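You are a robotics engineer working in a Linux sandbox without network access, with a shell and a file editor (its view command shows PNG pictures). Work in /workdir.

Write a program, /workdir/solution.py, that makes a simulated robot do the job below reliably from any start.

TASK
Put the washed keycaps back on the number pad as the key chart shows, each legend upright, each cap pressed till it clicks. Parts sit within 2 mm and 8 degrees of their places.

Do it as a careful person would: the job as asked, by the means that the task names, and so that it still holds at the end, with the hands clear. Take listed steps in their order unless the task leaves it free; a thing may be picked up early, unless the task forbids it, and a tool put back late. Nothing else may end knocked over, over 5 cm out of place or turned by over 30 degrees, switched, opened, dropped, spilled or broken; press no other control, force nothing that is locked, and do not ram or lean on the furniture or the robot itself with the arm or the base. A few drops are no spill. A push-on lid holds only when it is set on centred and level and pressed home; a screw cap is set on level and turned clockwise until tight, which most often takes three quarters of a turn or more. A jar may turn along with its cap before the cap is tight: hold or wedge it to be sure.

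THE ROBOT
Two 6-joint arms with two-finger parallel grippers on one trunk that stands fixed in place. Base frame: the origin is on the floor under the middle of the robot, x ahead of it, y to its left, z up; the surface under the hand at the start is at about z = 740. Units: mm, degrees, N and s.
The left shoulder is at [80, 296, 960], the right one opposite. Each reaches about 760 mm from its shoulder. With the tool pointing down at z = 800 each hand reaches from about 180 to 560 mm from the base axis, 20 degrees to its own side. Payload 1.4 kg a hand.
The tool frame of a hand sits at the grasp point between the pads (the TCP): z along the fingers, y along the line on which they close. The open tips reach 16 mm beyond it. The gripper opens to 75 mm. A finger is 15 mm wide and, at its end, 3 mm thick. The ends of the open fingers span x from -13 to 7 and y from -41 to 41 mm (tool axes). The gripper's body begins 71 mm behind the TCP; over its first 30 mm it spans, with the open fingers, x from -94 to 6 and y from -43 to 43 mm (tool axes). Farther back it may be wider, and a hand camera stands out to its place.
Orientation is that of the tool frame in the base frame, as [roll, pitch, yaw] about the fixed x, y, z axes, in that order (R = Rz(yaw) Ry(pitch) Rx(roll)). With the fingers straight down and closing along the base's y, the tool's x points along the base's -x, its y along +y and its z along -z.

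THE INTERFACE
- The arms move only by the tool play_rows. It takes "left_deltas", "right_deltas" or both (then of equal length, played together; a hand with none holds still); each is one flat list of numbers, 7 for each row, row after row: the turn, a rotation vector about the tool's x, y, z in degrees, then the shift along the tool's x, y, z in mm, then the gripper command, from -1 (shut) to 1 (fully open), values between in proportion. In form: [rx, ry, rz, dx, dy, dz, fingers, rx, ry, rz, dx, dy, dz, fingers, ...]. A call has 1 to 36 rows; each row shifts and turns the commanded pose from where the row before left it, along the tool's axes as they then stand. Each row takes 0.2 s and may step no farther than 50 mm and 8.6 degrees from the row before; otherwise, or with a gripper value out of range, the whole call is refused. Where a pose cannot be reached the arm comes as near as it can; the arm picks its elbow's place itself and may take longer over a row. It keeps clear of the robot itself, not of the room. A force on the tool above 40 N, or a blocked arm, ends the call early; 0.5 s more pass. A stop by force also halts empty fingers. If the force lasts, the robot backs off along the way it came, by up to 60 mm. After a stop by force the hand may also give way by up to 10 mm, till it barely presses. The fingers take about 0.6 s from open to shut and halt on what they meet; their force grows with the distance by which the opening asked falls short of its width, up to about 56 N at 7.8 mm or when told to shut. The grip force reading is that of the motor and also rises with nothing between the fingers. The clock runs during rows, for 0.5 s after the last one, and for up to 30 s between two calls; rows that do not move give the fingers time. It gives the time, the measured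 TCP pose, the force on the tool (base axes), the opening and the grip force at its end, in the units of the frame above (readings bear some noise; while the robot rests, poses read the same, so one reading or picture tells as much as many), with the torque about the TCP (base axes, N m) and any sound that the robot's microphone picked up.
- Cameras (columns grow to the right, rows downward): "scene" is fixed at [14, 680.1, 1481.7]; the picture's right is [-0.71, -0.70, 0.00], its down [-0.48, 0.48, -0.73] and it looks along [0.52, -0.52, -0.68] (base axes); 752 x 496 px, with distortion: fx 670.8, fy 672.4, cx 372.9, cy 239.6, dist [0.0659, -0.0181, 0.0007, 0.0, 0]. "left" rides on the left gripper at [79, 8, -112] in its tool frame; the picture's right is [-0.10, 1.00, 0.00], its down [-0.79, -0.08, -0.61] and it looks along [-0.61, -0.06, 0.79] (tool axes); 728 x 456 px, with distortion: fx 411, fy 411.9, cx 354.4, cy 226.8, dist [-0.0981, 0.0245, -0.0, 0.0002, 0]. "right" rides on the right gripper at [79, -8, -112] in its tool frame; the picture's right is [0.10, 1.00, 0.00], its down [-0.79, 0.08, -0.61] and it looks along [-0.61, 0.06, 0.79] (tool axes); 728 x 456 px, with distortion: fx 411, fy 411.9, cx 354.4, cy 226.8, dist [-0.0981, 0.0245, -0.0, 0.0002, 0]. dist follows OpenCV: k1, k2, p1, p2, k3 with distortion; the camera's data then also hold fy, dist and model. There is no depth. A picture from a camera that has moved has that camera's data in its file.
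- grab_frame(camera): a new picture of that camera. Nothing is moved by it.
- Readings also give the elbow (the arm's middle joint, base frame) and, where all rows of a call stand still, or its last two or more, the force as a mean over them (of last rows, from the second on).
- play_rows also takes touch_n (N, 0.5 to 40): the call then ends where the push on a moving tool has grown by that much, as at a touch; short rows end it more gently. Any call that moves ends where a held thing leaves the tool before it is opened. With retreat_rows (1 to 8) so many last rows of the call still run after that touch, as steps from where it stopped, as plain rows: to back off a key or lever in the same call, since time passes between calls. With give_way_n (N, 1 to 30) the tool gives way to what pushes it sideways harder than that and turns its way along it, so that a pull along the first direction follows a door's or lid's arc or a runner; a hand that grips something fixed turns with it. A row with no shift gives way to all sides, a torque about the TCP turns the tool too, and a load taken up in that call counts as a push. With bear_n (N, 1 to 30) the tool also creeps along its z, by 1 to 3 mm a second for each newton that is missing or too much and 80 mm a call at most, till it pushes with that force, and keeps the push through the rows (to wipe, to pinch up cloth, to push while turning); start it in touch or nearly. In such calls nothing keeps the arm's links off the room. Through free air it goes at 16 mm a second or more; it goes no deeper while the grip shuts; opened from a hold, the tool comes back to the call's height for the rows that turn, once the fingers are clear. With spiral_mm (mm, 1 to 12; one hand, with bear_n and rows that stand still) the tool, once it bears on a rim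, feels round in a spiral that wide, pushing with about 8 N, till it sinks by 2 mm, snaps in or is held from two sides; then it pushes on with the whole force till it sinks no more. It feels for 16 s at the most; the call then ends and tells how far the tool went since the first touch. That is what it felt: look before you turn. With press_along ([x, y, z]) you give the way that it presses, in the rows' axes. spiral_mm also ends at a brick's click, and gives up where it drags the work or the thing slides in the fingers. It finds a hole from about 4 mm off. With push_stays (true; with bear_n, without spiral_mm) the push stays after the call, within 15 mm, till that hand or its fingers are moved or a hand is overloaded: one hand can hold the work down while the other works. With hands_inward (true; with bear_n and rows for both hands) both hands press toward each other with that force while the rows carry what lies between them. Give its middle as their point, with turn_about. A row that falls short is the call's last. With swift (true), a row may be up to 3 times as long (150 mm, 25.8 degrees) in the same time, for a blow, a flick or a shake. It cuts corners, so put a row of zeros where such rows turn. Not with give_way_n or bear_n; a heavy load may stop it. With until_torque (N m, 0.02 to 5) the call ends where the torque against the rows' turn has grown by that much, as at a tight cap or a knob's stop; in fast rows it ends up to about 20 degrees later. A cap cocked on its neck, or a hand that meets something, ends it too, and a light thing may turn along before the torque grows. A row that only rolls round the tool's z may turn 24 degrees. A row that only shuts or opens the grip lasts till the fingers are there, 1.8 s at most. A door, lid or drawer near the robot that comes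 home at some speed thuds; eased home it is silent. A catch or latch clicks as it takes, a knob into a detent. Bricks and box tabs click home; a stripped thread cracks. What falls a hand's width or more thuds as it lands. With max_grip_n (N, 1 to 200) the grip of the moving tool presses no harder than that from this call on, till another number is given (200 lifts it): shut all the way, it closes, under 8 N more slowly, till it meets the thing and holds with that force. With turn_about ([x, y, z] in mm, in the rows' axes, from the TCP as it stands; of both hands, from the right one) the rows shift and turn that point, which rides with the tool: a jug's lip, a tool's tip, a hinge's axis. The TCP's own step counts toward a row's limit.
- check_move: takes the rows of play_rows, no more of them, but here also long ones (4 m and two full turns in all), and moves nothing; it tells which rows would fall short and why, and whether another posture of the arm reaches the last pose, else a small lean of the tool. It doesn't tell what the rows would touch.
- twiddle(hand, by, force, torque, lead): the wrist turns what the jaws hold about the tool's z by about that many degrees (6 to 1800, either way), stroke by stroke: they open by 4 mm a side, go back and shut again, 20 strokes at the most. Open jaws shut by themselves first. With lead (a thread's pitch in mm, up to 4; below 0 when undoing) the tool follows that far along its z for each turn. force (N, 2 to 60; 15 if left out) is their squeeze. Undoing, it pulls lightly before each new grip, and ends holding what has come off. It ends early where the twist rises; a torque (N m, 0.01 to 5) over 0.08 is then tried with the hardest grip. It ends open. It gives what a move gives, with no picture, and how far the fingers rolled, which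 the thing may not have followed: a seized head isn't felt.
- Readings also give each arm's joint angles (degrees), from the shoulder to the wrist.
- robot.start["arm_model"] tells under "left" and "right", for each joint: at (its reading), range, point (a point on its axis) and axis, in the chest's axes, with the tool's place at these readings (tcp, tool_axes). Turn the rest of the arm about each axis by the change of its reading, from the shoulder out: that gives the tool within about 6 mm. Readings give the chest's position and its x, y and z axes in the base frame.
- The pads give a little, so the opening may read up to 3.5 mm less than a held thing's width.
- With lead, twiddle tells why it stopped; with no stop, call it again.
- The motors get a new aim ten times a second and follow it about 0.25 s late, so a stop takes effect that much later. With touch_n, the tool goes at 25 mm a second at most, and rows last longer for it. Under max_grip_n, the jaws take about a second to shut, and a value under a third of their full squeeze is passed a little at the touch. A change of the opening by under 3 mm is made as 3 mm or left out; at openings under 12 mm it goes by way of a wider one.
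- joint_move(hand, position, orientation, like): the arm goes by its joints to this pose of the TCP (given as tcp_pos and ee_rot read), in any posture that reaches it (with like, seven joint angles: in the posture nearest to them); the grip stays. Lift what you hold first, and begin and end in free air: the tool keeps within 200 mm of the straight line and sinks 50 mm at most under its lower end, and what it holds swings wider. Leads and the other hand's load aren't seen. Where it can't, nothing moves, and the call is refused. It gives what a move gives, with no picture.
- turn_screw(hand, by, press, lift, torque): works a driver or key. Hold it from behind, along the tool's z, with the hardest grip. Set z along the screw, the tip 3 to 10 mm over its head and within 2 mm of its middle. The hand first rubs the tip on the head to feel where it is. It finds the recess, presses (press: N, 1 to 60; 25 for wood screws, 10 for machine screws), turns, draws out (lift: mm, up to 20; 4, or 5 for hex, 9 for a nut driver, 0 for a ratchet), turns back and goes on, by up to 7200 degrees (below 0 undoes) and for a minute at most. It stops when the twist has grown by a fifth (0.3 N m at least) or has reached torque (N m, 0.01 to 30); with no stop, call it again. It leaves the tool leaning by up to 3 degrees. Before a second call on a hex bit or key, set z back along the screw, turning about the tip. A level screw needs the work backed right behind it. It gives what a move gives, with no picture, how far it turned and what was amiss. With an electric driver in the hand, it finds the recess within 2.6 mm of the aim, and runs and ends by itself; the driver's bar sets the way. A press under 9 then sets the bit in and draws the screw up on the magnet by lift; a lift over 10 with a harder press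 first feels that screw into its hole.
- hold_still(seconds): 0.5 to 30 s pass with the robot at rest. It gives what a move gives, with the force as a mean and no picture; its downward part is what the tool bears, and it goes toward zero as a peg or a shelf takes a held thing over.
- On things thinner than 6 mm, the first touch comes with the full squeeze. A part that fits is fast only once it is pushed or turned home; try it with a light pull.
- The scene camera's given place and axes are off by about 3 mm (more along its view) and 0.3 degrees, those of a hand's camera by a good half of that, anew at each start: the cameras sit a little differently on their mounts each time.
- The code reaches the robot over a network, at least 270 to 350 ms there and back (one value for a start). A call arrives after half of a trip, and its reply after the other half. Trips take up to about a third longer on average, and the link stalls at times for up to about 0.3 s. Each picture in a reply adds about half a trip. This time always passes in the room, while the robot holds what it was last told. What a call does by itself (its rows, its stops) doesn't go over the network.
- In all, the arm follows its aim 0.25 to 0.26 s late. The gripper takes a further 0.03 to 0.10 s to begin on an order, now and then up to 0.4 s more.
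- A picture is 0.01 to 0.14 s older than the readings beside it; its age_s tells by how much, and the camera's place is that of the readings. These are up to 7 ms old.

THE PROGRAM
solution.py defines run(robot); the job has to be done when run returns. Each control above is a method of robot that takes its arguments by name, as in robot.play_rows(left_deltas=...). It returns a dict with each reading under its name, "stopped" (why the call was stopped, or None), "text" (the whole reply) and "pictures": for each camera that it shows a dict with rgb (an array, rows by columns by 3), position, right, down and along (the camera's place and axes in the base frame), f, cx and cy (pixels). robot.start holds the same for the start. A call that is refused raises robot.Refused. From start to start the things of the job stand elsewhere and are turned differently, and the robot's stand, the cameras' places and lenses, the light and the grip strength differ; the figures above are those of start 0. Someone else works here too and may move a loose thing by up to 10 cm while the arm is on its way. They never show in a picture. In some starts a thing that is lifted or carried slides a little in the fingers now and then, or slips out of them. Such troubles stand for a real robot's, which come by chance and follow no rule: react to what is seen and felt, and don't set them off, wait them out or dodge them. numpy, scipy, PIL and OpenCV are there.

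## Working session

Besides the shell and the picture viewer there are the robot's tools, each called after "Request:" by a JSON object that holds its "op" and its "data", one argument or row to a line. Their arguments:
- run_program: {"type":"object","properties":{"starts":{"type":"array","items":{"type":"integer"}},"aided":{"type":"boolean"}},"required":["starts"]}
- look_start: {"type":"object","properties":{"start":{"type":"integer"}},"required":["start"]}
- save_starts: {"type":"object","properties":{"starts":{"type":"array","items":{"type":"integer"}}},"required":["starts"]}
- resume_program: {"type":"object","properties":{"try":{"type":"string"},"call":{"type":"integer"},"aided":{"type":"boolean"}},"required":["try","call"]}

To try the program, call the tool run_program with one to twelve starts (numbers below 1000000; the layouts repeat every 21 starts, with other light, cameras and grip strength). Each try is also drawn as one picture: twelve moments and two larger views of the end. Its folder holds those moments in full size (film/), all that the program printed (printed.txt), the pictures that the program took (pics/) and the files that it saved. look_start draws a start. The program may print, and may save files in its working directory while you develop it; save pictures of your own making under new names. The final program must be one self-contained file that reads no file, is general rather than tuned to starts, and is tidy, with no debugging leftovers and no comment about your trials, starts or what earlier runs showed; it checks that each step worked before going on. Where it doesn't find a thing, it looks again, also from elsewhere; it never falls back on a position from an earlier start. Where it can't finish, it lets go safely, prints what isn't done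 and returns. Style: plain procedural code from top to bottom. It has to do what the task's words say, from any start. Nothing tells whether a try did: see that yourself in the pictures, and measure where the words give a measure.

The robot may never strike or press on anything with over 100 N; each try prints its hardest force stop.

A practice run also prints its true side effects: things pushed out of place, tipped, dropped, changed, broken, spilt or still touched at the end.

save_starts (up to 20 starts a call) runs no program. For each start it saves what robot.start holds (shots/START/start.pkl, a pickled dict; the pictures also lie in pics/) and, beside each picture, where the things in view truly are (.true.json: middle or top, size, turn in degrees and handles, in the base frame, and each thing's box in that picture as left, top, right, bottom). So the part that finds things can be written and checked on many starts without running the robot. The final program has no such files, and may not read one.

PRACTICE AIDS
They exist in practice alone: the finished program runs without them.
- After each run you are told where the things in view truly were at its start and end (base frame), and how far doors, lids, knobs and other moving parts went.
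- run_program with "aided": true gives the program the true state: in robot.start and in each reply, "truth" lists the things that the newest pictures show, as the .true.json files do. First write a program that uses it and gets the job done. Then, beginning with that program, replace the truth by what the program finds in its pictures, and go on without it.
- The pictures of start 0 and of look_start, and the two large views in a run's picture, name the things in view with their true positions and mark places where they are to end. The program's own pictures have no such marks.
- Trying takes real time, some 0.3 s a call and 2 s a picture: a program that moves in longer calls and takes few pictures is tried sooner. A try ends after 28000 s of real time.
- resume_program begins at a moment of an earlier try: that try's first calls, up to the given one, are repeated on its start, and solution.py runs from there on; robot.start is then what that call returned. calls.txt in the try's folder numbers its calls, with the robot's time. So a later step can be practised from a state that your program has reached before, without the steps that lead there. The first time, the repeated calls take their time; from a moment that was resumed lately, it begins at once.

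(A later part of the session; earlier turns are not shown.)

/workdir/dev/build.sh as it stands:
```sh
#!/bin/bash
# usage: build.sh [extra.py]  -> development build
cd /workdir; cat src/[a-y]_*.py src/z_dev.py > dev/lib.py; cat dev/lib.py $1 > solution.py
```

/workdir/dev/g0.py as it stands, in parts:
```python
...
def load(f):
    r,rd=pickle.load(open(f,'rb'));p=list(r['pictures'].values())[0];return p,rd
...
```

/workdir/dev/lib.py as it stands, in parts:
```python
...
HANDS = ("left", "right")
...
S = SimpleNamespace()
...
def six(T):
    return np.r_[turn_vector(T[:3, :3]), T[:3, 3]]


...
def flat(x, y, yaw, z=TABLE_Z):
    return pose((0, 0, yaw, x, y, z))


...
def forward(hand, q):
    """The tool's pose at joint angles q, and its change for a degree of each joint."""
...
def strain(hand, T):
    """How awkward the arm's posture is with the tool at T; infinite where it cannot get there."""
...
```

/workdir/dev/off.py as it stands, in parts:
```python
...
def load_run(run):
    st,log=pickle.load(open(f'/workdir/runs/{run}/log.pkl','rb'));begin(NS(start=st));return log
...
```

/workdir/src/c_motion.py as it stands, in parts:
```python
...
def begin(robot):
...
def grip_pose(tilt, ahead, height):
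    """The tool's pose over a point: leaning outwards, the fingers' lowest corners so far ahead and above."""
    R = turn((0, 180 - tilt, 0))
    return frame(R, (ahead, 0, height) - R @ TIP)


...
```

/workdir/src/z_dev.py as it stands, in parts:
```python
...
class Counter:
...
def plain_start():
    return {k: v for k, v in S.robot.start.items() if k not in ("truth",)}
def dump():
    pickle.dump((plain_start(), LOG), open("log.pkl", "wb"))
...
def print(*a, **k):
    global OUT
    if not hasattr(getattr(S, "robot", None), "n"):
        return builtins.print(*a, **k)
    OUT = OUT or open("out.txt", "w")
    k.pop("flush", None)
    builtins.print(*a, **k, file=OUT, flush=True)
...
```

```bash
cd /workdir && cat > dev/s1.py <<'E'
import sys,re,glob
for d in sys.argv[1:]:
    L=open(d+'/out.txt').read().split('\n')
    print('==',d)
    key=None;h=None
    for i,l in enumerate(L):
        if l.startswith('CAP'): key=l.split()[1]
        if 'GRIP h' in l: h=l.split()[2]
        m=re.match(r'  off seat \[(.*?)\] F (\[.*?\]) (.*)',l)
        if m:
            off=[float(x) for x in m.group(1).split()]
            if off[5]<10:
                out=[]
                for l2 in L[i+1:i+14]:
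                    if l2.startswith('   #') and ' 5 rows' in l2:
                        mm=re.search(r'p \[(.*?)\].*F (\[.*?\]) w (\S+)',l2); out.append('F%s w%s'%(mm.group(2).replace(' ',''),mm.group(3)))
                    if 'clicked' in l2: out.append('CLICK');break
                    if 'DROPPED' in l2: out.append('DROP')
                    if 'NOT SEATED' in l2: out.append('NOT');break
                prev=[x for x in L[max(0,i-8):i] if 'off seat' in x]
                po=[float(x) for x in re.match(r'  off seat \[(.*?)\]',prev[-1]).group(1).split()] if prev else [0]*6
                t=re.findall(r'-?[\d.]+',m.group(3))
                print('%-5s h%s pre %4.1f %4.1f rz%4.1f| %4.1f %4.1f %4.1f | y%s t%s'%(key,h,po[3],po[4],po[2],*off[3:],*(t[3:5] if t else '??')),' '.join(out))
E
python3 dev/s1.py runs/023_start{1,2,4,5,6,8}
```

```text
== runs/023_start1
-     h9.2 pre  0.2 -0.9 rz-0.2|  0.4 -0.1 -2.2 | y-91.0 t1 F[-1.9,1.4,19.5] w14.0 CLICK
*     h10.1 pre  0.6  0.7 rz 0.1|  1.0  0.3 -3.0 | y-91.0 t0 F[-2.6,1.0,19.1] w14.0 CLICK
/     h8.8 pre  0.5  0.3 rz 0.2|  1.4 -0.3 -3.0 | y-90.0 t1 F[-1.6,1.1,19.5] w14.6 CLICK
Num   h8.7 pre  0.2  0.1 rz-0.0|  0.1  0.0 -2.1 | y-91.0 t0 F[-3.8,2.0,21.5] w14.3 CLICK
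+     h10.0 pre -0.7 -0.4 rz-0.1|  0.5 -0.2 -2.8 | y-91.0 t1 F[-5.8,2.6,19.7] w14.0 CLICK
9     h9.2 pre  0.7 -0.4 rz 0.1| -0.5  0.1 -1.8 | y-93.0 t0 F[-4.1,-1.0,20.7] w13.7 CLICK
8     h9.3 pre -1.0 -0.1 rz-0.0| -0.4 -0.1 -1.7 | y-91.0 t0 F[-3.7,1.2,20.5] w13.7 CLICK
7     h10.4 pre  0.1 -0.7 rz-0.1| -0.3 -0.1 -1.3 | y-92.0 t2 F[-3.8,1.7,21.1] w13.2 CLICK
6     h10.0 pre -0.3  0.0 rz 0.0| -0.3  0.0 -1.8 | y-93.0 t1 F[-4.5,1.0,20.7] w13.4 CLICK
5     h9.8 pre -0.1 -0.5 rz-0.1| -1.8  0.1 -0.9 | y-89.0 t1 F[-4.2,1.2,22.8] w13.2 CLICK
4     h10.5 pre  0.3 -0.1 rz-0.1| -1.1  0.0 -1.4 | y-91.0 t2 F[-5.3,2.1,23.5] w13.2 CLICK
Enter h8.9 pre -0.2  0.0 rz 0.1|  1.1 -0.1 -3.0 | y-92.0 t1 F[-6.6,2.7,21.9] w14.6 CLICK
3     h9.9 pre  0.1  0.0 rz 0.0|  1.2 -1.0  8.6 | y-92.0 t7 NOT
3     h9.9 pre -0.3  0.1 rz-0.0|  1.3 -0.8  8.5 | y-92.0 t8 NOT
3     h9.9 pre  0.5  0.2 rz 0.2|  0.4  0.1  8.3 | y-92.0 t9 NOT
3     h9.9 pre -0.3  0.3 rz-0.0|  1.4 -0.6  8.4 | y-92.0 t9 NOT
3     h9.9 pre -0.9  0.2 rz-0.1|  0.3 -0.6  8.3 | y-92.0 t9 NOT
3     h9.9 pre -0.7 -0.2 rz 0.0| -2.3  0.1 -1.3 | y-92.0 t5 NOT
3     h9.9 pre  0.4 -0.4 rz 0.1|  0.6 -0.9  8.4 | y-92.0 t9 NOT
3     h9.9 pre -0.4  0.4 rz 0.1| -0.7  0.2 -1.7 | y-92.0 t1 F[-4.4,1.1,23.2] w13.4 CLICK
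1     h9.0 pre  0.1 -0.1 rz-0.2| -2.2  0.2 -0.6 | y-89.0 t3 F[-5.1,1.1,24.8] w13.7 CLICK
0     h8.9 pre -0.2  0.2 rz 0.1| -1.3  0.2 -1.0 | y88.0 t1 F[-7.9,2.2,26.0] w33.0 CLICK
== runs/023_start2
-     h10.2 pre  0.4  0.7 rz 0.0|  0.1  0.2 -2.2 | y-89.0 t1 F[-1.8,1.2,16.2] w13.6 CLICK
*     h10.8 pre  0.7  0.4 rz 0.1|  1.6  0.1 -2.6 | y-86.0 t2 F[-0.7,-1.7,17.0] w13.6 F[-0.8,0.8,-0.2] w0.0 DROP NOT
/     h9.3 pre -0.1  0.7 rz 0.2|  0.2  0.1 -2.1 | y90.0 t1 F[-6.7,0.4,20.0] w13.6 CLICK
Num   h10.2 pre  0.2 -0.1 rz 0.1|  0.1  0.1 -2.4 | y-92.0 t1 F[-1.3,-0.3,18.1] w13.6 CLICK
+     h10.0 pre  0.1  1.0 rz-0.1|  3.7  4.1  8.2 | y-91.0 t4 NOT
+     h10.0 pre -0.2  0.1 rz 0.2| -0.8 -0.1 -1.4 | y-90.0 t4 F[1.9,2.8,17.4] w13.3 CLICK
9     h9.9 pre -0.5 -0.2 rz 0.0|  1.7 -1.0  1.8 | y-89.0 t1 F[0.0,-1.1,16.0] w12.8 F[-2.8,0.6,1.6] w2.9 DROP NOT
== runs/023_start4
-     h8.7 pre -0.2 -1.2 rz-0.0|  4.0  1.8  1.3 | y-90.0 t1 NOT
-     h8.7 pre  0.5  0.4 rz 0.1|  3.5  2.5  1.3 | y-90.0 t0 NOT
-     h8.7 pre -0.5  0.5 rz-0.1| -0.6  0.1 -1.4 | y-90.0 t1 F[-1.4,1.0,15.8] w13.8 CLICK
/     h8.9 pre  0.2  0.6 rz 0.2|  0.1 -0.1 -1.9 | y91.0 t3 F[-3.7,-1.1,16.2] w14.1 CLICK
+     h10.1 pre -0.7  0.0 rz-0.0|  1.9  0.1 -3.6 | y-90.0 t1 F[-0.2,-2.1,16.5] w14.1 CLICK
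9     h10.5 pre  0.7  0.3 rz 0.2|  2.9 -0.9  1.8 | y-90.0 t4 NOT
9     h10.5 pre -0.1 -0.7 rz-0.0|  2.8 -0.8  1.1 | y-91.0 t2 NOT
8     h9.6 pre  0.5 -1.0 rz-0.1|  2.0 -2.0  9.4 | y-90.0 t4 NOT
8     h9.6 pre  0.3 -0.2 rz-0.2|  2.8 -1.5  9.3 | y-90.0 t6 NOT
8     h9.6 pre -0.8  0.5 rz-0.1|  2.3 -1.1  9.2 | y-90.0 t6 NOT
8     h9.6 pre  0.4 -1.6 rz-0.3|  0.8 -1.9  8.6 | y-90.0 t9 NOT
8     h9.6 pre  0.4  0.4 rz-0.1| -2.2 -0.1 -0.7 | y-90.0 t5 NOT
8     h9.6 pre  0.0 -0.2 rz-0.1| -1.6 -0.1 -1.0 | y-90.0 t1 F[-6.7,3.1,19.3] w13.1 CLICK
7     h10.1 pre  0.2 -0.4 rz-0.1|  2.7 -0.9  1.3 | y-91.0 t1 NOT
7     h10.1 pre -0.1 -1.4 rz-0.1| -0.6 -0.2 -1.1 | y-91.0 t2 F[-2.6,-0.4,19.5] w13.1 F[-2.2,2.1,15.9] w14.1 F[-10.1,2.7,25.6] w13.1 NOT
== runs/023_start5
-     h9.1 pre -1.1  0.1 rz-0.0|  0.4 -0.4 -2.1 | y-90.0 t2 F[-0.6,-1.9,16.2] w13.9 CLICK
*     h9.8 pre -0.3  0.6 rz 0.2|  0.8 -0.0 -2.4 | y-88.0 t2 F[0.5,-1.6,18.0] w13.9 CLICK
/     h10.1 pre -0.0  0.9 rz-0.2|  0.3 -0.0 -2.0 | y88.0 t1 F[-1.1,-0.7,19.0] w13.6 CLICK
Num   h10.0 pre -0.1  0.0 rz-0.0|  2.7 -1.2  1.1 | y-91.0 t1 NOT
Num   h10.0 pre -0.4  0.4 rz-0.0| -0.6 -0.1 -1.5 | y-91.0 t1 F[-3.0,1.4,17.9] w13.4 CLICK
+     h10.5 pre -0.1  0.0 rz-0.0|  1.0  0.1 -2.5 | y-91.0 t1 F[-5.4,-0.2,17.1] w13.4 CLICK
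8     h9.3 pre -0.7 -1.1 rz-0.3| -1.8 -0.2 -0.8 | y-90.0 t2 F[-3.9,0.3,19.2] w13.4 CLICK
7     h8.8 pre -0.4 -0.4 rz-0.1| -1.8 -0.2 -1.4 | y-88.0 t1 F[-3.4,-0.7,21.4] w13.9 CLICK
6     h10.1 pre -0.6  0.9 rz-0.1|  2.9 -1.0  1.8 | y-92.0 t1 NOT
6     h10.1 pre -0.7  0.3 rz 0.0| -1.8  0.2 -0.7 | y-92.0 t2 F[-3.5,-0.9,20.2] w12.9 CLICK
5     h9.2 pre  0.4  0.0 rz-0.0| -1.7  0.0 -1.1 | y-89.0 t1 F[-4.5,-0.1,22.0] w13.6 CLICK
4     h9.6 pre  0.4 -0.1 rz-0.1| -1.5  0.2 -1.0 | y-92.0 t2 F[-4.2,0.2,21.6] w13.4 CLICK
Enter h10.2 pre -0.7 -1.0 rz 0.1|  2.2 -0.0 -3.7 | y-92.0 t1 NOT
== runs/023_start6
-     h9.3 pre  0.5  0.8 rz-0.0|  0.4  0.1 -2.4 | y-90.0 t1 F[-3.8,1.5,20.0] w14.1 CLICK
*     h9.7 pre -0.1 -0.0 rz-0.1| -0.1 -0.1 -1.9 | y-90.0 t1 F[-2.2,0.3,20.1] w13.9 F[1.3,-1.1,-0.3] w0.0 DROP NOT
/     h10.2 pre -0.7  0.0 rz-0.1|  2.1 -0.2 -3.7 | y90.0 t1 F[-3.6,0.9,20.7] w14.3 CLICK
Num   h9.9 pre  0.8 -0.9 rz-0.4| -0.1 -0.3 -1.9 | y-90.0 t2 F[-7.8,1.8,20.7] w13.6 CLICK
+     h9.5 pre -0.6 -0.5 rz 0.0|  0.1 -0.2 -2.2 | y-91.0 t1 F[-4.0,0.7,21.5] w13.6 CLICK
9     h9.1 pre -0.7 -0.1 rz-0.0| -1.4  0.0 -1.1 | y-93.0 t1 F[-4.2,1.3,21.9] w13.6 CLICK
8     h9.5 pre -0.0 -0.6 rz-0.1| -1.1 -0.3 -1.3 | y-89.0 t1 F[-6.3,1.1,21.8] w13.6 CLICK
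7     h9.5 pre  0.9 -0.5 rz 0.2| -0.8 -0.2 -1.5 | y-90.0 t1 F[-5.8,1.2,21.8] w13.6 CLICK
6     h9.2 pre -0.2  0.1 rz 0.1| -1.1  0.0 -1.3 | y-91.0 t1 F[-5.1,0.9,22.8] w13.6 CLICK
5     h9.9 pre -0.3 -0.0 rz 0.1| -0.5 -0.1 -1.4 | y-90.0 t1 F[-6.2,1.8,23.2] w13.4 CLICK
4     h10.5 pre -0.1 -0.2 rz 0.1| -1.2 -0.4  6.5 | y-91.0 t18 NOT
4     h10.5 pre -0.7 -0.1 rz-0.1| -1.0 -0.0  6.5 | y-91.0 t20 NOT
Enter h10.2 pre  0.2  0.1 rz 0.1|  1.0 -0.3 -2.9 | y-90.0 t1 F[-7.0,0.6,23.5] w13.9 CLICK
3     h9.8 pre -0.6 -0.6 rz-0.2| -1.4  0.2 -1.4 | y-93.0 t2 F[-6.1,2.0,25.4] w13.4 CLICK
2     h9.4 pre -0.5  0.2 rz 0.1| -1.2  0.1 -0.8 | y-89.0 t1 F[-8.5,1.9,25.4] w13.4 CLICK
1     h9.5 pre -1.2 -0.4 rz 0.1| -1.5 -0.0 -0.9 | y-88.0 t2 F[-8.7,1.9,26.0] w13.6 CLICK
== runs/023_start8
-     h9.8 pre  0.3 -0.5 rz 0.1|  1.2  0.3 -3.0 | y-86.0 t2 F[-3.5,0.8,19.9] w14.2 F[-2.0,0.4,-0.2] w0.0 DROP NOT
*     h10.1 pre -0.7 -0.8 rz-0.2|  0.6 -0.1 -2.5 | y-91.0 t0 F[-3.1,-0.2,20.9] w13.7 CLICK
/     h10.5 pre -0.4 -0.0 rz-0.2|  1.3  0.1 -3.1 | y92.0 t0 F[-2.5,1.0,21.2] w13.8 F[-8.1,2.3,25.1] w14.2 F[-1.7,-0.2,1.9] w0.0 DROP NOT
Num   h10.3 pre  0.1  0.0 rz-0.0|  0.6  0.1 -2.8 | y-92.0 t0 F[-4.5,1.3,22.5] w13.7 CLICK
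+     h9.6 pre  0.5 -0.8 rz-0.0|  1.2  0.0 -2.9 | y-89.0 t0 F[-10.8,1.6,22.4] w14.4 F[-13.7,2.7,27.0] w15.8 F[-4.3,0.6,4.8] w16.3 NOT
+     h9.6 pre  0.0  0.0 rz 0.0| -3.5 -3.1  6.1 | y-90.0 t29 
+     h9.5 pre -1.0  0.3 rz-0.1|  1.3  0.1 -3.1 | y-89.0 t1 F[-4.3,0.7,23.5] w14.2 CLICK
```

```bash
cd /workdir && f() { grep -v "EXPLORE\|no cap or\|checkpoint\|   pad\|miss\|reach" runs/023_start$1/out.txt | grep -B$2 -A$3 "DROPPED" | cut -c1-250; }; f 6 7 2; echo; f 8 7 2; grep -h "heard" runs/023_start*/out.txt | sed 's/.*\(heard.*\)/\1/' | sort | uniq -c
```

```text
      held (0.94566536, array([0.5, 0. ])) w 13.6
  off seat [ 0.02  0.05 -0.07 -0.11 -0.04 16.15] F [-0.5, -0.5, -1.1] [([561.0, 140.0, 786.0], -90.0, 0, [780.0, 793.0])]
   #72 t 174 l 11 rows p [563.1, 141.5, 786.3] aim-q [-0.09  2.19 -0.05 -1.26 -0.04 -0.01] F [-5.3, 1.9, 4.7] w 13.6 20.9 
      held (0.9392641, array([0.5, 0. ])) w 13.6
  off seat [ 0.24  0.67 -0.08 -0.05 -0.08 -1.94] F [-5.3, 1.9, 4.7] [([562.0, 140.0, 768.0], -90.0, 1, [762.0, 775.0])]
   #74 t 177 l  5 rows p [564.2, 141.6, 783.0] aim-q [-0.01  5.85  2.09 -5.85 -0.2  -0.04] F [-2.2, 0.3, 20.1] w 13.9 21.4 
   #75 t 179 l  5 rows p [601.1, 139.5, 761.3] aim-q [0. 0. 0. 0. 0. 0.] F [1.3, -1.1, -0.3] w 0.0 13.7 ['stopped in row 5 (left hand): the held thing left the tool; the commanded pose is now the measured one']
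   DROPPED * [([578.0, 135.0, 765.0], -76.0, 105, [754.0, 777.0])]
   LOSE * [600.25 138.53 761.58]
   #76 t 180 l  1 rows p [602.0, 139.4, 761.8] aim-q [-0.04 -0.04  0.14  0.06 -0.18  0.01] F [-0.5, 0.6, 0.4] w 35.0 0.1 
--
   #707 t 1628 l 11 rows p [521.0, 177.4, 793.6] aim-q [-0.09  3.43  0.05 -2.55 -0.01  0.02] F [-11.1, 3.9, 10.9] w 13.2 23.8 
      held (0.67007643, array([-0.25,  0.25])) w 13.2
      REFIT 0.75 40 [-0.01 -6.26 -0.46 -0.58  0.53  2.53] tip [-0.05 -0.62  6.76] False (0.74180394, array([-1.75,  0.  ]))
  off seat [ 0.29  0.89 -0.14 -1.02 -0.04  6.47] F [-11.1, 3.9, 10.9] [([527.0, 177.0, 776.0], -91.0, 20, [767.0, 785.0])]
  NOT SEATED
   #709 t 1631 l  3 rows p [521.0, 176.8, 794.9] aim-q [-0.09  0.18 -0.   -0.09 -0.07 -0.06] F [-1.2, -0.1, 0.7] w 13.2 23.8 
   #710 t 1633 l  8 rows p [519.2, 177.4, 799.9] aim-q [0. 0. 0. 0. 0. 0.] F [1.4, -0.3, -1.2] w 0.0 41.4 ['stopped in row 5 (left hand): the held thing left the tool; the commanded pose is now the measured one']
   DROPPED 4 [([525.0, 175.0, 775.0], -94.0, 30, [764.0, 787.0])]
   LOSE 4 [517.39 174.56 801.02]
   #711 t 1634 l  1 rows p [519.2, 177.6, 799.9] aim-q [ 0.02  0.01 -0.01 -0.   -0.04 -0.07] F [-0.5, 0.3, 0.0] w 35.0 0.1 

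      held (0.81935996, array([ 0.75, -0.25])) w 14.2
  off seat [-0.02  0.12  0.06  0.28 -0.47 15.22] F [-3.3, 0.8, -0.8] [([560.0, 120.0, 787.0], -86.0, 1, [780.0, 793.0])]
   #52 t 136 l 11 rows p [563.2, 121.9, 786.2] aim-q [ 0.03  2.   -0.03 -0.88 -0.17  0.03] F [-8.8, 3.4, 5.3] w 14.2 24.5 
      held (0.82415986, array([ 0.75, -0.25])) w 14.2
  off seat [ 0.25  0.52  0.24  1.25  0.31 -2.96] F [-8.8, 3.4, 5.3] [([561.0, 121.0, 768.0], -86.0, 2, [762.0, 775.0])]
   #54 t 139 l  5 rows p [565.3, 122.0, 782.0] aim-q [ 0.05  5.44  2.73 -6.24 -0.05  0.36] F [-3.5, 0.8, 19.9] w 14.2 24.1 
   #55 t 141 l  5 rows p [597.5, 120.6, 760.5] aim-q [0. 0. 0. 0. 0. 0.] F [-2.0, 0.4, -0.2] w 0.0 38.2 ['stopped in row 4 (left hand): the held thing left the tool; the commanded pose is now the measured one']
   DROPPED - [([574.0, 120.0, 765.0], -90.0, 134, [754.0, 776.0])]
   LOSE - [595.31 119.11 759.82]
   #56 t 142 l  1 rows p [598.4, 120.0, 761.1] aim-q [-0.01 -0.    0.04  0.21  0.05 -0.03] F [-1.3, 0.3, 1.3] w 34.9 0.3 
--
  off seat [-0.39  0.21 -0.21 -0.41 -0.01 14.21] F [-2.7, 0.3, -0.9] [([559.0, 159.0, 786.0], 92.0, 0, [779.0, 792.0])]
   #148 t 332 l 11 rows p [561.7, 158.0, 787.0] aim-q [-0.03  2.    0.03 -0.94 -0.07  0.01] F [-0.7, 0.3, 4.9] w 13.9 24.4 
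      held (0.9097934, array([ 0.5, -0.5])) w 13.9
  off seat [-0.12  0.48 -0.1   1.3   0.12 -3.14] F [-0.7, 0.3, 4.9] [([561.0, 159.0, 768.0], 92.0, 0, [762.0, 774.0])]
   #150 t 335 l  5 rows p [562.9, 158.2, 783.5] aim-q [ 0.03  5.61  2.73 -6.54 -0.07  0.11] F [-2.5, 1.0, 21.2] w 13.8 24.0 
   #151 t 337 l  5 rows p [564.9, 158.7, 780.4] aim-q [ 0.03  7.44  2.88 -7.82 -0.22  0.14] F [-8.1, 2.3, 25.1] w 14.2 26.6 
   #152 t 339 l  5 rows p [602.1, 158.1, 756.2] aim-q [0. 0. 0. 0. 0. 0.] F [-1.7, -0.2, 1.9] w 0.0 31.0 ['stopped in row 3 (left hand): the held thing left the tool; the commanded pose is now the measured one']
   DROPPED / [([575.0, 159.0, 765.0], 91.0, 92, [756.0, 774.0])]
   LOSE / [599.97 157.24 755.61]
   #153 t 340 l  1 rows p [603.2, 152.0, 757.7] aim-q [-0.26  0.02  0.03  0.6   0.97 -0.26] F [-3.1, 1.6, 0.4] w 34.9 0.1 
      1 heard: pop, thud, thud']
      1 heard: snap', 'stops so far: 1']
      1 heard: snap', 'stops so far: 1, the hardest at 44 N']
     47 heard: snap']
```

```bash
cd /workdir && sed -n 1,80p dev/off.py; ls runs/023_start1 | head -30; du -sh runs/023_start1/*.pkl | tail -3
```

```text
import pickle,sys,time,json,numpy as np,cv2
from types import SimpleNamespace as NS
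from lib import *
from e0 import hcat,vcat,kname as _k
def kname(n):
    k=_k(n);return {'num':'Num','enter':'Enter'}.get(k,k)
def load_start(s):
    d=pickle.load(open(f'/workdir/shots/{s}/start.pkl','rb'));begin(NS(start=d));S.seated=set();return d
def truth(s):
    th={}
    for c in ['scene','left','right']:
        for t in json.load(open(f'/workdir/shots/{s}/pics/000_{c}.true.json'))['things']:
            if t['name'].endswith('keycap'):th[kname(t['name'])]=t
    return th
def fl(p):
    p=developed(p);p.pop('marks',None);return p
def marks(p,sc=2,box=None,gamma=1):
    im=cv2.resize((255*np.clip(p['rgb'][:,:,::-1]/255,0,1)**gamma).astype('u1'),None,fx=sc,fy=sc,interpolation=cv2.INTER_CUBIC)
    for u,g in p.get('marks',[]):
        for a,o in zip(((u+.5)*sc-.5).round().astype(int),g):cv2.circle(im,tuple(a),0 if sc<3 else 1,(0,255,255) if o else (255,0,255),-1)
    if box is not None:im=im[int(box[1]*sc):int(box[3]*sc),int(box[0]*sc):int(box[2]*sc)]
    return im
def load_run(run):
    st,log=pickle.load(open(f'/workdir/runs/{run}/log.pkl','rb'));begin(NS(start=st));return log
def use(d):
    h=d['h'];S.reading=d['r'];S.state=d['state'].copy();S.mount[h]=d['mount'];S.read[h]=d['read'];S.joints[h]=d['q'];S.seated=set(d['seated']);return h,fl(d['pic'])
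import lib
def replay(d):
    h=d['h'];S.reading=d['r'];S.opening[h]=d['r'][h+'_width']
    def snap(h,tag=''):
        take_pose(h,d['read'],d['q']);return fl(d['pic'])
    lib.snapshot=snap;return look(h)
def quiet():lib.print=lambda *a,**k:None
def all_truth(log):
    th={}
    for d in log:
        for t in d['truth'] or []:
            if 'keycap' in t['name']:th.setdefault(kname(t['name']),t)
    return th
calls.txt
ck103.pkl
ck130.pkl
ck204.pkl
ck224.pkl
ck237.pkl
ck25.pkl
ck258.pkl
ck292.pkl
ck318.pkl
ck331.pkl
ck353.pkl
ck373.pkl
ck386.pkl
ck408.pkl
ck420.pkl
ck444.pkl
ck462.pkl
ck526.pkl
ck528.pkl
ck53.pkl
ck551.pkl
ck587.pkl
ck661.pkl
ck674.pkl
ck708.pkl
ck745.pkl
ck785.pkl
ck82.pkl
ck822.pkl
260K	runs/023_start1/ck961.pkl
260K	runs/023_start1/ck986.pkl
336M	runs/023_start1/log.pkl
```

```bash
cd /workdir && cat > dev/k1.py <<'E'
import sys; sys.path.insert(0,'dev')
from off import *
import re
rows=[]
for run in ['023_start2','023_start6']:
    log=load_run(run)
    for d in log:
        h=d['h'];r=d['r']
        T,J=forward(h,d['q'])
        Jr=np.r_[np.radians(J[:3]),J[3:]/1000]*180/np.pi   # per rad, m
        tau=Jr.T@np.r_[r[h+'_moment'],r[h+'_force']]
        rows.append(np.r_[d['aim'][h]-d['q'],tau,h=='left'])
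    pickle.dump((S.robot.start,[{k:v for k,v in d.items() if k!='pic'} for d in log]),open(f'runs/{run}/lite.pkl','wb'))
rows=np.array(rows)
for j in range(6):
    x,y=rows[:,j],rows[:,6+j]
    m=abs(x)<9
    A=np.c_[x,np.ones(len(x))][m];c=np.linalg.lstsq(A,y[m],rcond=None)[0]
    print(j,'K Nm/deg %.3f off %.3f rms %.3f'%(-c[0],c[1],(A@c-y[m]).std()),'range',x.min().round(2),x.max().round(2))
E
python3 dev/k1.py
```

```text
0 K Nm/deg 0.051 off 0.003 rms 0.276 range -0.45 2.13
1 K Nm/deg 0.529 off 0.143 rms 0.728 range -3.03 3.43
2 K Nm/deg 0.158 off 0.290 rms 1.029 range -1.86 7.29
3 K Nm/deg 0.063 off 0.159 rms 0.771 range -5.15 4.83
4 K Nm/deg 0.075 off 0.003 rms 0.102 range -0.48 1.27
5 K Nm/deg 0.037 off -0.006 rms 0.073 range -0.84 0.8
```

```bash
cd /workdir && cat > dev/s2.py <<'E'
import sys,re,numpy as np
np.set_printoptions(precision=1,suppress=True,linewidth=200)
num=lambda s:np.array([float(x) for x in re.findall(r'-?\d+\.?\d*',s)])
for d in sys.argv[1:]:
    L=open(d+'/out.txt').read().split('\n'); last=None
    for i,l in enumerate(L):
        if l.startswith('CAP'): key=l.split()[1]
        if 'hover' in l: tilt=l.split()[4]
        if 'at cap' in l: tip=num(l)[:3]
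        if l.startswith('   #'):
            m=re.match(r'   #(\d+) t \d+ (.) +(\d+) rows p \[(.*?)\] aim-q \[(.*?)\] F \[(.*?)\] w (\S+)',l)
            p,a,F=num(m.group(4)),num(m.group(5)),num(m.group(6))
            if m.group(3)=='5' and F[2]>12:
                print(d[-2:],'#%-4s'%m.group(1),m.group(2),'%-5s'%key,tilt,'tip',tip[[0,2]],'dp',p-last[0],'a',a[1:4],'F',F,'F0',last[1],'snap' if 'snap' in l else '-----------')
            last=p,F
E
python3 dev/s2.py runs/023_start{2,4,5,6,8}
```

```text
t2 #42   r -     36 tip [-0.5 10.2] dp [ 0.6 -0.2 -4. ] a [ 5.4  1.6 -4.8] F [-1.8  1.2 16.2] F0 [-4.8 -4.6  4.8] snap
t2 #77   l *     28 tip [ 0.2 10.8] dp [ 2.   0.6 -3.8] a [ 4.9  3.1 -6. ] F [-0.7 -1.7 17. ] F0 [-3.1  1.6  3.9] -----------
t2 #148  l /     36 tip [0.3 9.3] dp [ 1.3  1.3 -4.3] a [ 5.6  2.5 -6.5] F [-6.7  0.4 20. ] F0 [-9.1  5.3  4.9] snap
t2 #193  l Num   28 tip [-0.8 10.2] dp [ 0.2  0.1 -4. ] a [ 5.6  2.  -5.7] F [-1.3 -0.3 18.1] F0 [-7.8  3.4  4.3] snap
t2 #260  r +     28 tip [ 0.5 10.1] dp [ 0.7  0.7 -3.9] a [ 4.7  3.2 -5.9] F [ 1.9  2.8 17.4] F0 [-4.5 -3.5  4.5] snap
t2 #288  l 9     28 tip [-0.2  9.9] dp [ 9.1 -1.3 -7. ] a [ 4.4  3.  -4. ] F [ 0.  -1.1 16. ] F0 [-3.4  1.3  5.2] -----------
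t4 #179  r -     32 tip [1.1 8.7] dp [-0.5  0.1 -3.5] a [ 5.3  1.6 -4.1] F [-1.4  1.  15.8] F0 [-4.3 -3.3  3.4] snap
t4 #578  l /     32 tip [-0.7  8.9] dp [-0.6  1.1 -2.9] a [ 5.6  1.5 -5.2] F [-3.7 -1.1 16.2] F0 [-3.2  1.3  4.3] snap
t4 #650  l +     28 tip [ 0.2 10.1] dp [-2.9  2.6 -2.6] a [ 5.   2.8 -6.5] F [-0.2 -2.1 16.5] F0 [-3.5  2.9  3.2] snap
t4 #855  l 8     28 tip [0.2 9.6] dp [-0.3  0.3 -1.9] a [ 5.4  2.6 -6.4] F [-6.7  3.1 19.3] F0 [-2.   1.   4.9] snap
t4 #943  l 7     28 tip [ 1.9 10.1] dp [ 0.3  0.5 -2.3] a [ 5.5  2.3 -5.8] F [-2.6 -0.4 19.5] F0 [-0.1  0.2  4.8] -----------
t4 #944  l 7     28 tip [ 1.9 10.1] dp [ 7.8 -0.7 -4.7] a [ 6.2  3.5 -6. ] F [-2.2  2.1 15.9] F0 [-2.6 -0.4 19.5] -----------
t4 #945  l 7     28 tip [ 1.9 10.1] dp [ 7.1  0.  -6.5] a [ 7.9  3.  -6.4] F [-10.1   2.7  25.6] F0 [-2.2  2.1 15.9] -----------
t5 #45   l -     28 tip [0.1 9.2] dp [ 0.   0.6 -3.5] a [ 5.2  2.3 -5.3] F [-0.6 -1.9 16.2] F0 [ 1.9 -1.   4.8] snap
t5 #85   l *     28 tip [0.5 9.8] dp [ 0.5  0.4 -3.6] a [ 5.4  2.  -5.3] F [ 0.5 -1.6 18. ] F0 [-7.3  4.7  4.1] snap
t5 #114  l /     28 tip [ 1.1 10.1] dp [ 0.2 -0.6 -3.7] a [ 5.2  2.6 -6. ] F [-1.1 -0.7 19. ] F0 [-11.6   6.8   4.5] snap
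t5 #168  l Num   28 tip [ 0.3 10. ] dp [-0.1  0.1 -3.7] a [ 5.7  1.8 -5.5] F [-3.   1.4 17.9] F0 [-5.5  2.4  5.6] snap
t5 #194  r +     36 tip [ 0.5 10.5] dp [-0.2 -0.9 -2.7] a [ 5.3  2.1 -5.7] F [-5.4 -0.2 17.1] F0 [-6.6 -4.9  4. ] snap
t5 #837  l 8     28 tip [0.3 9.3] dp [-0.2  0.  -3.9] a [ 5.5  2.5 -6.3] F [-3.9  0.3 19.2] F0 [-3.7  1.8  5.5] snap
t5 #880  l 7     28 tip [0.2 8.8] dp [-0.5 -0.2 -3.5] a [ 5.6  2.5 -6.4] F [-3.4 -0.7 21.4] F0 [-2.3  0.4  6.2] snap
t5 #953  l 6     28 tip [-0.7 10.1] dp [ 0.2  0.  -3.6] a [ 5.1  3.5 -7.3] F [-3.5 -0.9 20.2] F0 [-5.3  1.8  5.4] snap
t5 #1038 l 5     28 tip [0.1 9.2] dp [-0.5 -0.5 -3.4] a [ 5.8  2.2 -6.2] F [-4.5 -0.1 22. ] F0 [-6.   3.8  4.8] snap
t5 #1077 l 4     28 tip [-0.9  9.6] dp [-0.2  0.  -4. ] a [ 5.7  2.7 -6.8] F [-4.2  0.2 21.6] F0 [-0.7  1.   5.1] snap
t6 #52   l -     28 tip [-0.2  9.3] dp [ 0.1 -0.1 -3.4] a [ 5.6  2.7 -6.7] F [-3.8  1.5 20. ] F0 [-7.   2.6  4.3] snap
t6 #74   l *     28 tip [1.6 9.7] dp [ 1.1  0.1 -3.3] a [ 5.8  2.1 -5.8] F [-2.2  0.3 20.1] F0 [-5.3  1.9  4.7] -----------
t6 #252  l /     28 tip [-1.4 10.2] dp [ 0.1  0.  -3.7] a [ 5.6  2.7 -6.7] F [-3.6  0.9 20.7] F0 [-6.3  1.   4.2] snap
t6 #270  l Num   28 tip [-0.5  9.9] dp [-0.2  0.3 -3.3] a [ 5.8  2.6 -7. ] F [-7.8  1.8 20.7] F0 [-11.4   2.2   5.8] snap
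t6 #308  l +     28 tip [-1.1  9.5] dp [-0.2  0.3 -3.1] a [ 5.9  2.5 -6.8] F [-4.   0.7 21.5] F0 [-5.   2.8  4.2] snap
t6 #443  l 9     28 tip [0.4 9.2] dp [ 0.1  0.3 -3.1] a [ 6.   2.2 -6.4] F [-4.2  1.3 21.9] F0 [-3.   1.4  6. ] snap
t6 #463  l 8     28 tip [0.2 9.5] dp [ 0.   0.5 -3.2] a [ 5.9  2.5 -6.8] F [-6.3  1.1 21.8] F0 [-9.4  3.6  6. ] snap
t6 #530  l 7     28 tip [0.1 9.5] dp [-0.4  0.1 -3.5] a [ 6.2  2.1 -6.6] F [-5.8  1.2 21.8] F0 [-0.8  0.8  5.6] snap
t6 #582  l 6     28 tip [1.1 9.2] dp [ 0.4  0.2 -3.1] a [ 6.   2.7 -7.1] F [-5.1  0.9 22.8] F0 [-5.7  2.4  6.2] snap
t6 #610  l 5     28 tip [-1.7  9.9] dp [-0.3  1.5 -3.2] a [ 6.3  2.1 -6.8] F [-6.2  1.8 23.2] F0 [-7.8  2.9  5.5] snap
t6 #755  l Enter 28 tip [ 0.3 10.2] dp [ 0.3  1.1 -3.3] a [ 6.5  2.2 -6.8] F [-7.   0.6 23.5] F0 [-4.9  2.7  5.2] snap
t6 #791  l 3     28 tip [-0.5  9.8] dp [ 0.1  0.1 -3.8] a [ 6.3  2.4 -7. ] F [-6.1  2.  25.4] F0 [-4.2  2.2  6.1] snap
t6 #836  l 2     28 tip [0.6 9.4] dp [ 0.1  0.5 -3.4] a [ 6.5  2.2 -7. ] F [-8.5  1.9 25.4] F0 [-3.8  1.   6.4] snap
t6 #895  l 1     28 tip [0.3 9.4] dp [ 0.1  0.5 -3.6] a [ 6.7  2.1 -7. ] F [-8.7  1.9 26. ] F0 [-3.2  0.9  7. ] snap
t8 #54   l -     28 tip [1.4 9.8] dp [ 2.1  0.1 -4.2] a [ 5.4  2.7 -6.2] F [-3.5  0.8 19.9] F0 [-8.8  3.4  5.3] -----------
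t8 #125  l *     28 tip [ 1.  10.1] dp [ 0.6  0.1 -3.4] a [ 5.8  2.3 -6.2] F [-3.1 -0.2 20.9] F0 [-3.3  0.6  4.4] snap
t8 #150  l /     28 tip [ 0.  10.5] dp [ 1.2  0.2 -3.5] a [ 5.6  2.7 -6.5] F [-2.5  1.  21.2] F0 [-0.7  0.3  4.9] -----------
t8 #151  l /     28 tip [ 0.  10.5] dp [ 2.   0.5 -3.1] a [ 7.4  2.9 -7.8] F [-8.1  2.3 25.1] F0 [-2.5  1.  21.2] -----------
t8 #286  l Num   28 tip [-0.7 10.3] dp [ 0.3  0.1 -3.6] a [ 5.9  2.4 -6.6] F [-4.5  1.3 22.5] F0 [-3.5  1.   5.1] snap
t8 #315  l +     36 tip [0.4 9.6] dp [ 2.7 -0.2 -5.1] a [ 6.3  1.6 -5.3] F [-10.8   1.6  22.4] F0 [-1.6  0.   6.5] -----------
t8 #316  l +     36 tip [0.4 9.6] dp [ 7.7 -0.3 -7.4] a [ 7.4  2.  -5.3] F [-13.7   2.7  27. ] F0 [-10.8   1.6  22.4] -----------
t8 #357  l +     28 tip [-0.5  9.5] dp [-0.4 -0.5 -3.6] a [ 6.2  2.  -6.4] F [-4.3  0.7 23.5] F0 [-1.1  0.8  5.3] snap
```

```bash
cd /workdir && sed -n '199,203p' runs/023_start5/calls.txt | cut -c1-400; ls runs/023_start5/film; python3 - <<'E'
import pickle,numpy as np
np.set_printoptions(precision=1,suppress=True)
st,log=pickle.load(open('runs/023_start5/log.pkl','rb'))
for d in log:
    if 200<d['call']<212: print(d['call'],d['q'],d['r']['text'][:900])
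E
grep -v "^   #\|miss\|reach\|went\|   pad\|checkpoint\|held\|EXPL\|no cap" runs/023_start4/out.txt | grep -A2 "hover" | grep -B1 "at cap.* [2-4][0-9]\.[0-9]* *\] tw" | cut -c1-120 | head -20
```

```text
199 439.1 s play_rows
200 444.6 s play_rows
201 445.0 s grab_frame
202 446.5 s play_rows
203 447.6 s play_rows
00_0s.png
01_60s.png
02_120s.png
03_235s.png
04_371s.png
05_573s.png
06_787s.png
07_974s.png
08_1199s.png
09_1643s.png
10_2019s.png
11_2374s.png
201 [ 50.2  22.4 121.4  35.4 119.3  87.8] time_s: 444.6
left_tcp_pos: [294.7, 85.3, 801.1]
left_ee_rot: [179.6, 29.3, -142.4]
left_force: [1.3, 0.9, 3.3]
left_moment: [0.02, 0.12, -0.06]
left_width: 35.4
left_finger_force: 0.0
left_joint angles: [50.2, 22.4, 0.0, 121.4, 35.4, 119.3, 87.7]
left_elbow: [137.0, 207.1, 1203.9]
left hand out of reach, approached as far as the arm can: row 23 (row 23: the arm would meet the robot's body; short by 5.0 mm and 1.0 degrees)
right_tcp_pos: [297.2, -451.9, 954.6]
right_ee_rot: [179.3, -5.2, 147.6]
right_force: [1.6, -1.7, 1.6]
right_moment: [0.0, 0.03, 0.05]
right_width: 16.7
right_finger_force: 0.1
right_joint angles: [-32.9, 16.8, 0.0, 92.2, 76.3, 89.4, -0.5]
right_elbow: [140.8, -351.9, 1213.0]
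left joints allow a turn about the tool's z of: [0.0, -20.0]
chest position: [0.1, -0.0, 959.9]
chest axes: [[1.0, 0.0, 0.0], [0.0, 1.0, 0.0], [0.0, 0.0, 1.0]]
210 [ 50.4  22.5 121.6  35.1 119.4  88. ] time_s: 454.3
left_tcp_pos: [294.1, 85.3, 800.1]
left_ee_rot: [179.7, 29.4, -142.3]
left_force: [1.1, 0.7, 2.6]
left_moment: [0.03, 0.14, -0.04]
left_width: 35.4
left_finger_force: 0.1
left_joint angles: [50.3, 22.5, 0.0, 121.7, 35.1, 119.4, 87.9]
left_elbow: [137.0, 207.1, 1203.9]
left hand out of reach, approached as far as the arm can: row 1 (row 1: the arm would meet the robot's body; short by 5.0 mm and 1.0 degrees)
right_tcp_pos: [296.9, -451.6, 954.3]
right_ee_rot: [179.3, -5.3, 147.6]
right_force: [1.8, -0.8, 0.6]
right_moment: [0.01, 0.0, 0.03]
right_width: 16.7
right_finger_force: 0.1
right_joint angles: [-32.9, 16.8, 0.0, 92.2, 76.3, 89.4, -0.5]
right_elbow: [140.8, -351.9, 1213.0]
left joints allow a turn about the tool's z of: [0.0, -20.0]
chest position: [0.1, -0.0, 959.9]
chest axes: [[1.0, 0.0, 0.0], [0.0, 1.0, 0.0], [0.0, 0.0, 1.0]]
```

```bash
cd /workdir && cat > dev/x8.py <<'E'
def run(robot):
    begin(Counter(robot))
    out=[]
    for hand in HANDS:
      for h in (9, 100):
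        for tilt in (0, 14, 28, 42):
          for yaw in (-60,-30,0,30,60):
            for y in (-60,0,60,120,180,260):
                if hand=="right" and (h!=9 or tilt!=28): continue
                if h==100 and tilt in (14,42): continue
                m=1 if hand=="left" else -1
                Ts=[flat(x,m*y,m*yaw)@grip_pose(tilt,0,h) for x in np.arange(400,195,-6.)]
                if strain(hand,Ts[10])==np.inf: continue
                rows=[];A=S.read[hand]
                for T in Ts:
                    rows.append([*six(inv(A)@T),1]);A=T
                try:
                    r=robot.check_move(**{hand+"_deltas":np.ravel(rows).tolist()})
                except robot.Refused as e:
                    print("refused",e);continue
                out.append((hand,h,tilt,yaw,y,Ts,r["text"]))
                if len(out)<3: print(r["text"])
    pickle.dump((plain_start(),out),open("probe.pkl","wb"))
E
bash dev/build.sh dev/x8.py
```

```text
(no output)
```

Request:
{"op": "run_program", "data": {
  "starts": [5]
}}

```text
start 5: the program ran to its end; ended at 72 s after 200 calls; force stops 0; side effects: none; picture: runs/024_start5/film.png
truly, at the start (base frame, mm): num lock keycap middle [584.0, 174.0, 746.0], turned 19.0 degrees; slash keycap middle [514.0, 139.0, 746.0], turned 59.0 degrees; star keycap middle [312.0, 193.0, 746.0], turned 50.0 degrees; minus keycap middle [422.0, 153.0, 746.0], turned 9.0 degrees; digit seven keycap middle [492.0, -179.0, 746.0], turned -24.0 degrees; digit eight keycap middle [456.0, -49.0, 746.0], turned -100.0 degrees; digit nine keycap middle [291.0, 90.0, 746.0], turned -49.0 degrees; plus keycap middle [519.0, -232.0, 746.0], turned -72.0 degrees; digit four keycap middle [409.0, 30.0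, 746.0], turned 26.0 degrees; digit five keycap middle [600.0, -146.0, 746.0], turned -112.0 degrees; digit six keycap middle [604.0, 329.0, 746.0], turned -138.0 degrees; digit one keycap middle [343.0, 18.0, 746.0], turned 139.0 degrees; digit two keycap middle [548.0, 236.0, 746.0], turned 85.0 degrees; digit three keycap middle [417.0, -73.0, 746.0], turned 93.0 degrees; enter keycap middle [574.0, 412.0, 746.0], turned -123.0 degrees; digit zero keycap middle [608.0, -61.0, 746.0], turned 61.0 degrees
truly, at the end (base frame, mm): num lock keycap middle [584.0, 174.0, 746.0], turned 19.0 degrees; slash keycap middle [514.0, 139.0, 746.0], turned 59.0 degrees; star keycap middle [312.0, 193.0, 746.0], turned 50.0 degrees; minus keycap middle [422.0, 153.0, 746.0], turned 9.0 degrees; digit seven keycap middle [492.0, -179.0, 746.0], turned -24.0 degrees; digit eight keycap middle [456.0, -49.0, 746.0], turned -100.0 degrees; digit nine keycap middle [291.0, 90.0, 746.0], turned -49.0 degrees; plus keycap middle [519.0, -232.0, 746.0], turned -72.0 degrees; digit four keycap middle [409.0, 30.0, 746.0], turned 26.0 degrees; digit five keycap middle [600.0, -146.0, 746.0], turned -112.0 degrees; digit six keycap middle [604.0, 329.0, 746.0], turned -138.0 degrees; digit one keycap middle [343.0, 18.0, 746.0], turned 139.0 degrees; digit two keycap middle [548.0, 236.0, 746.0], turned 85.0 degrees; digit three keycap middle [417.0, -73.0, 746.0], turned 93.0 degrees; enter keycap middle [574.0, 412.0, 746.0], turned -123.0 degrees; digit zero keycap middle [608.0, -61.0, 746.0], turned 61.0 degrees
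```

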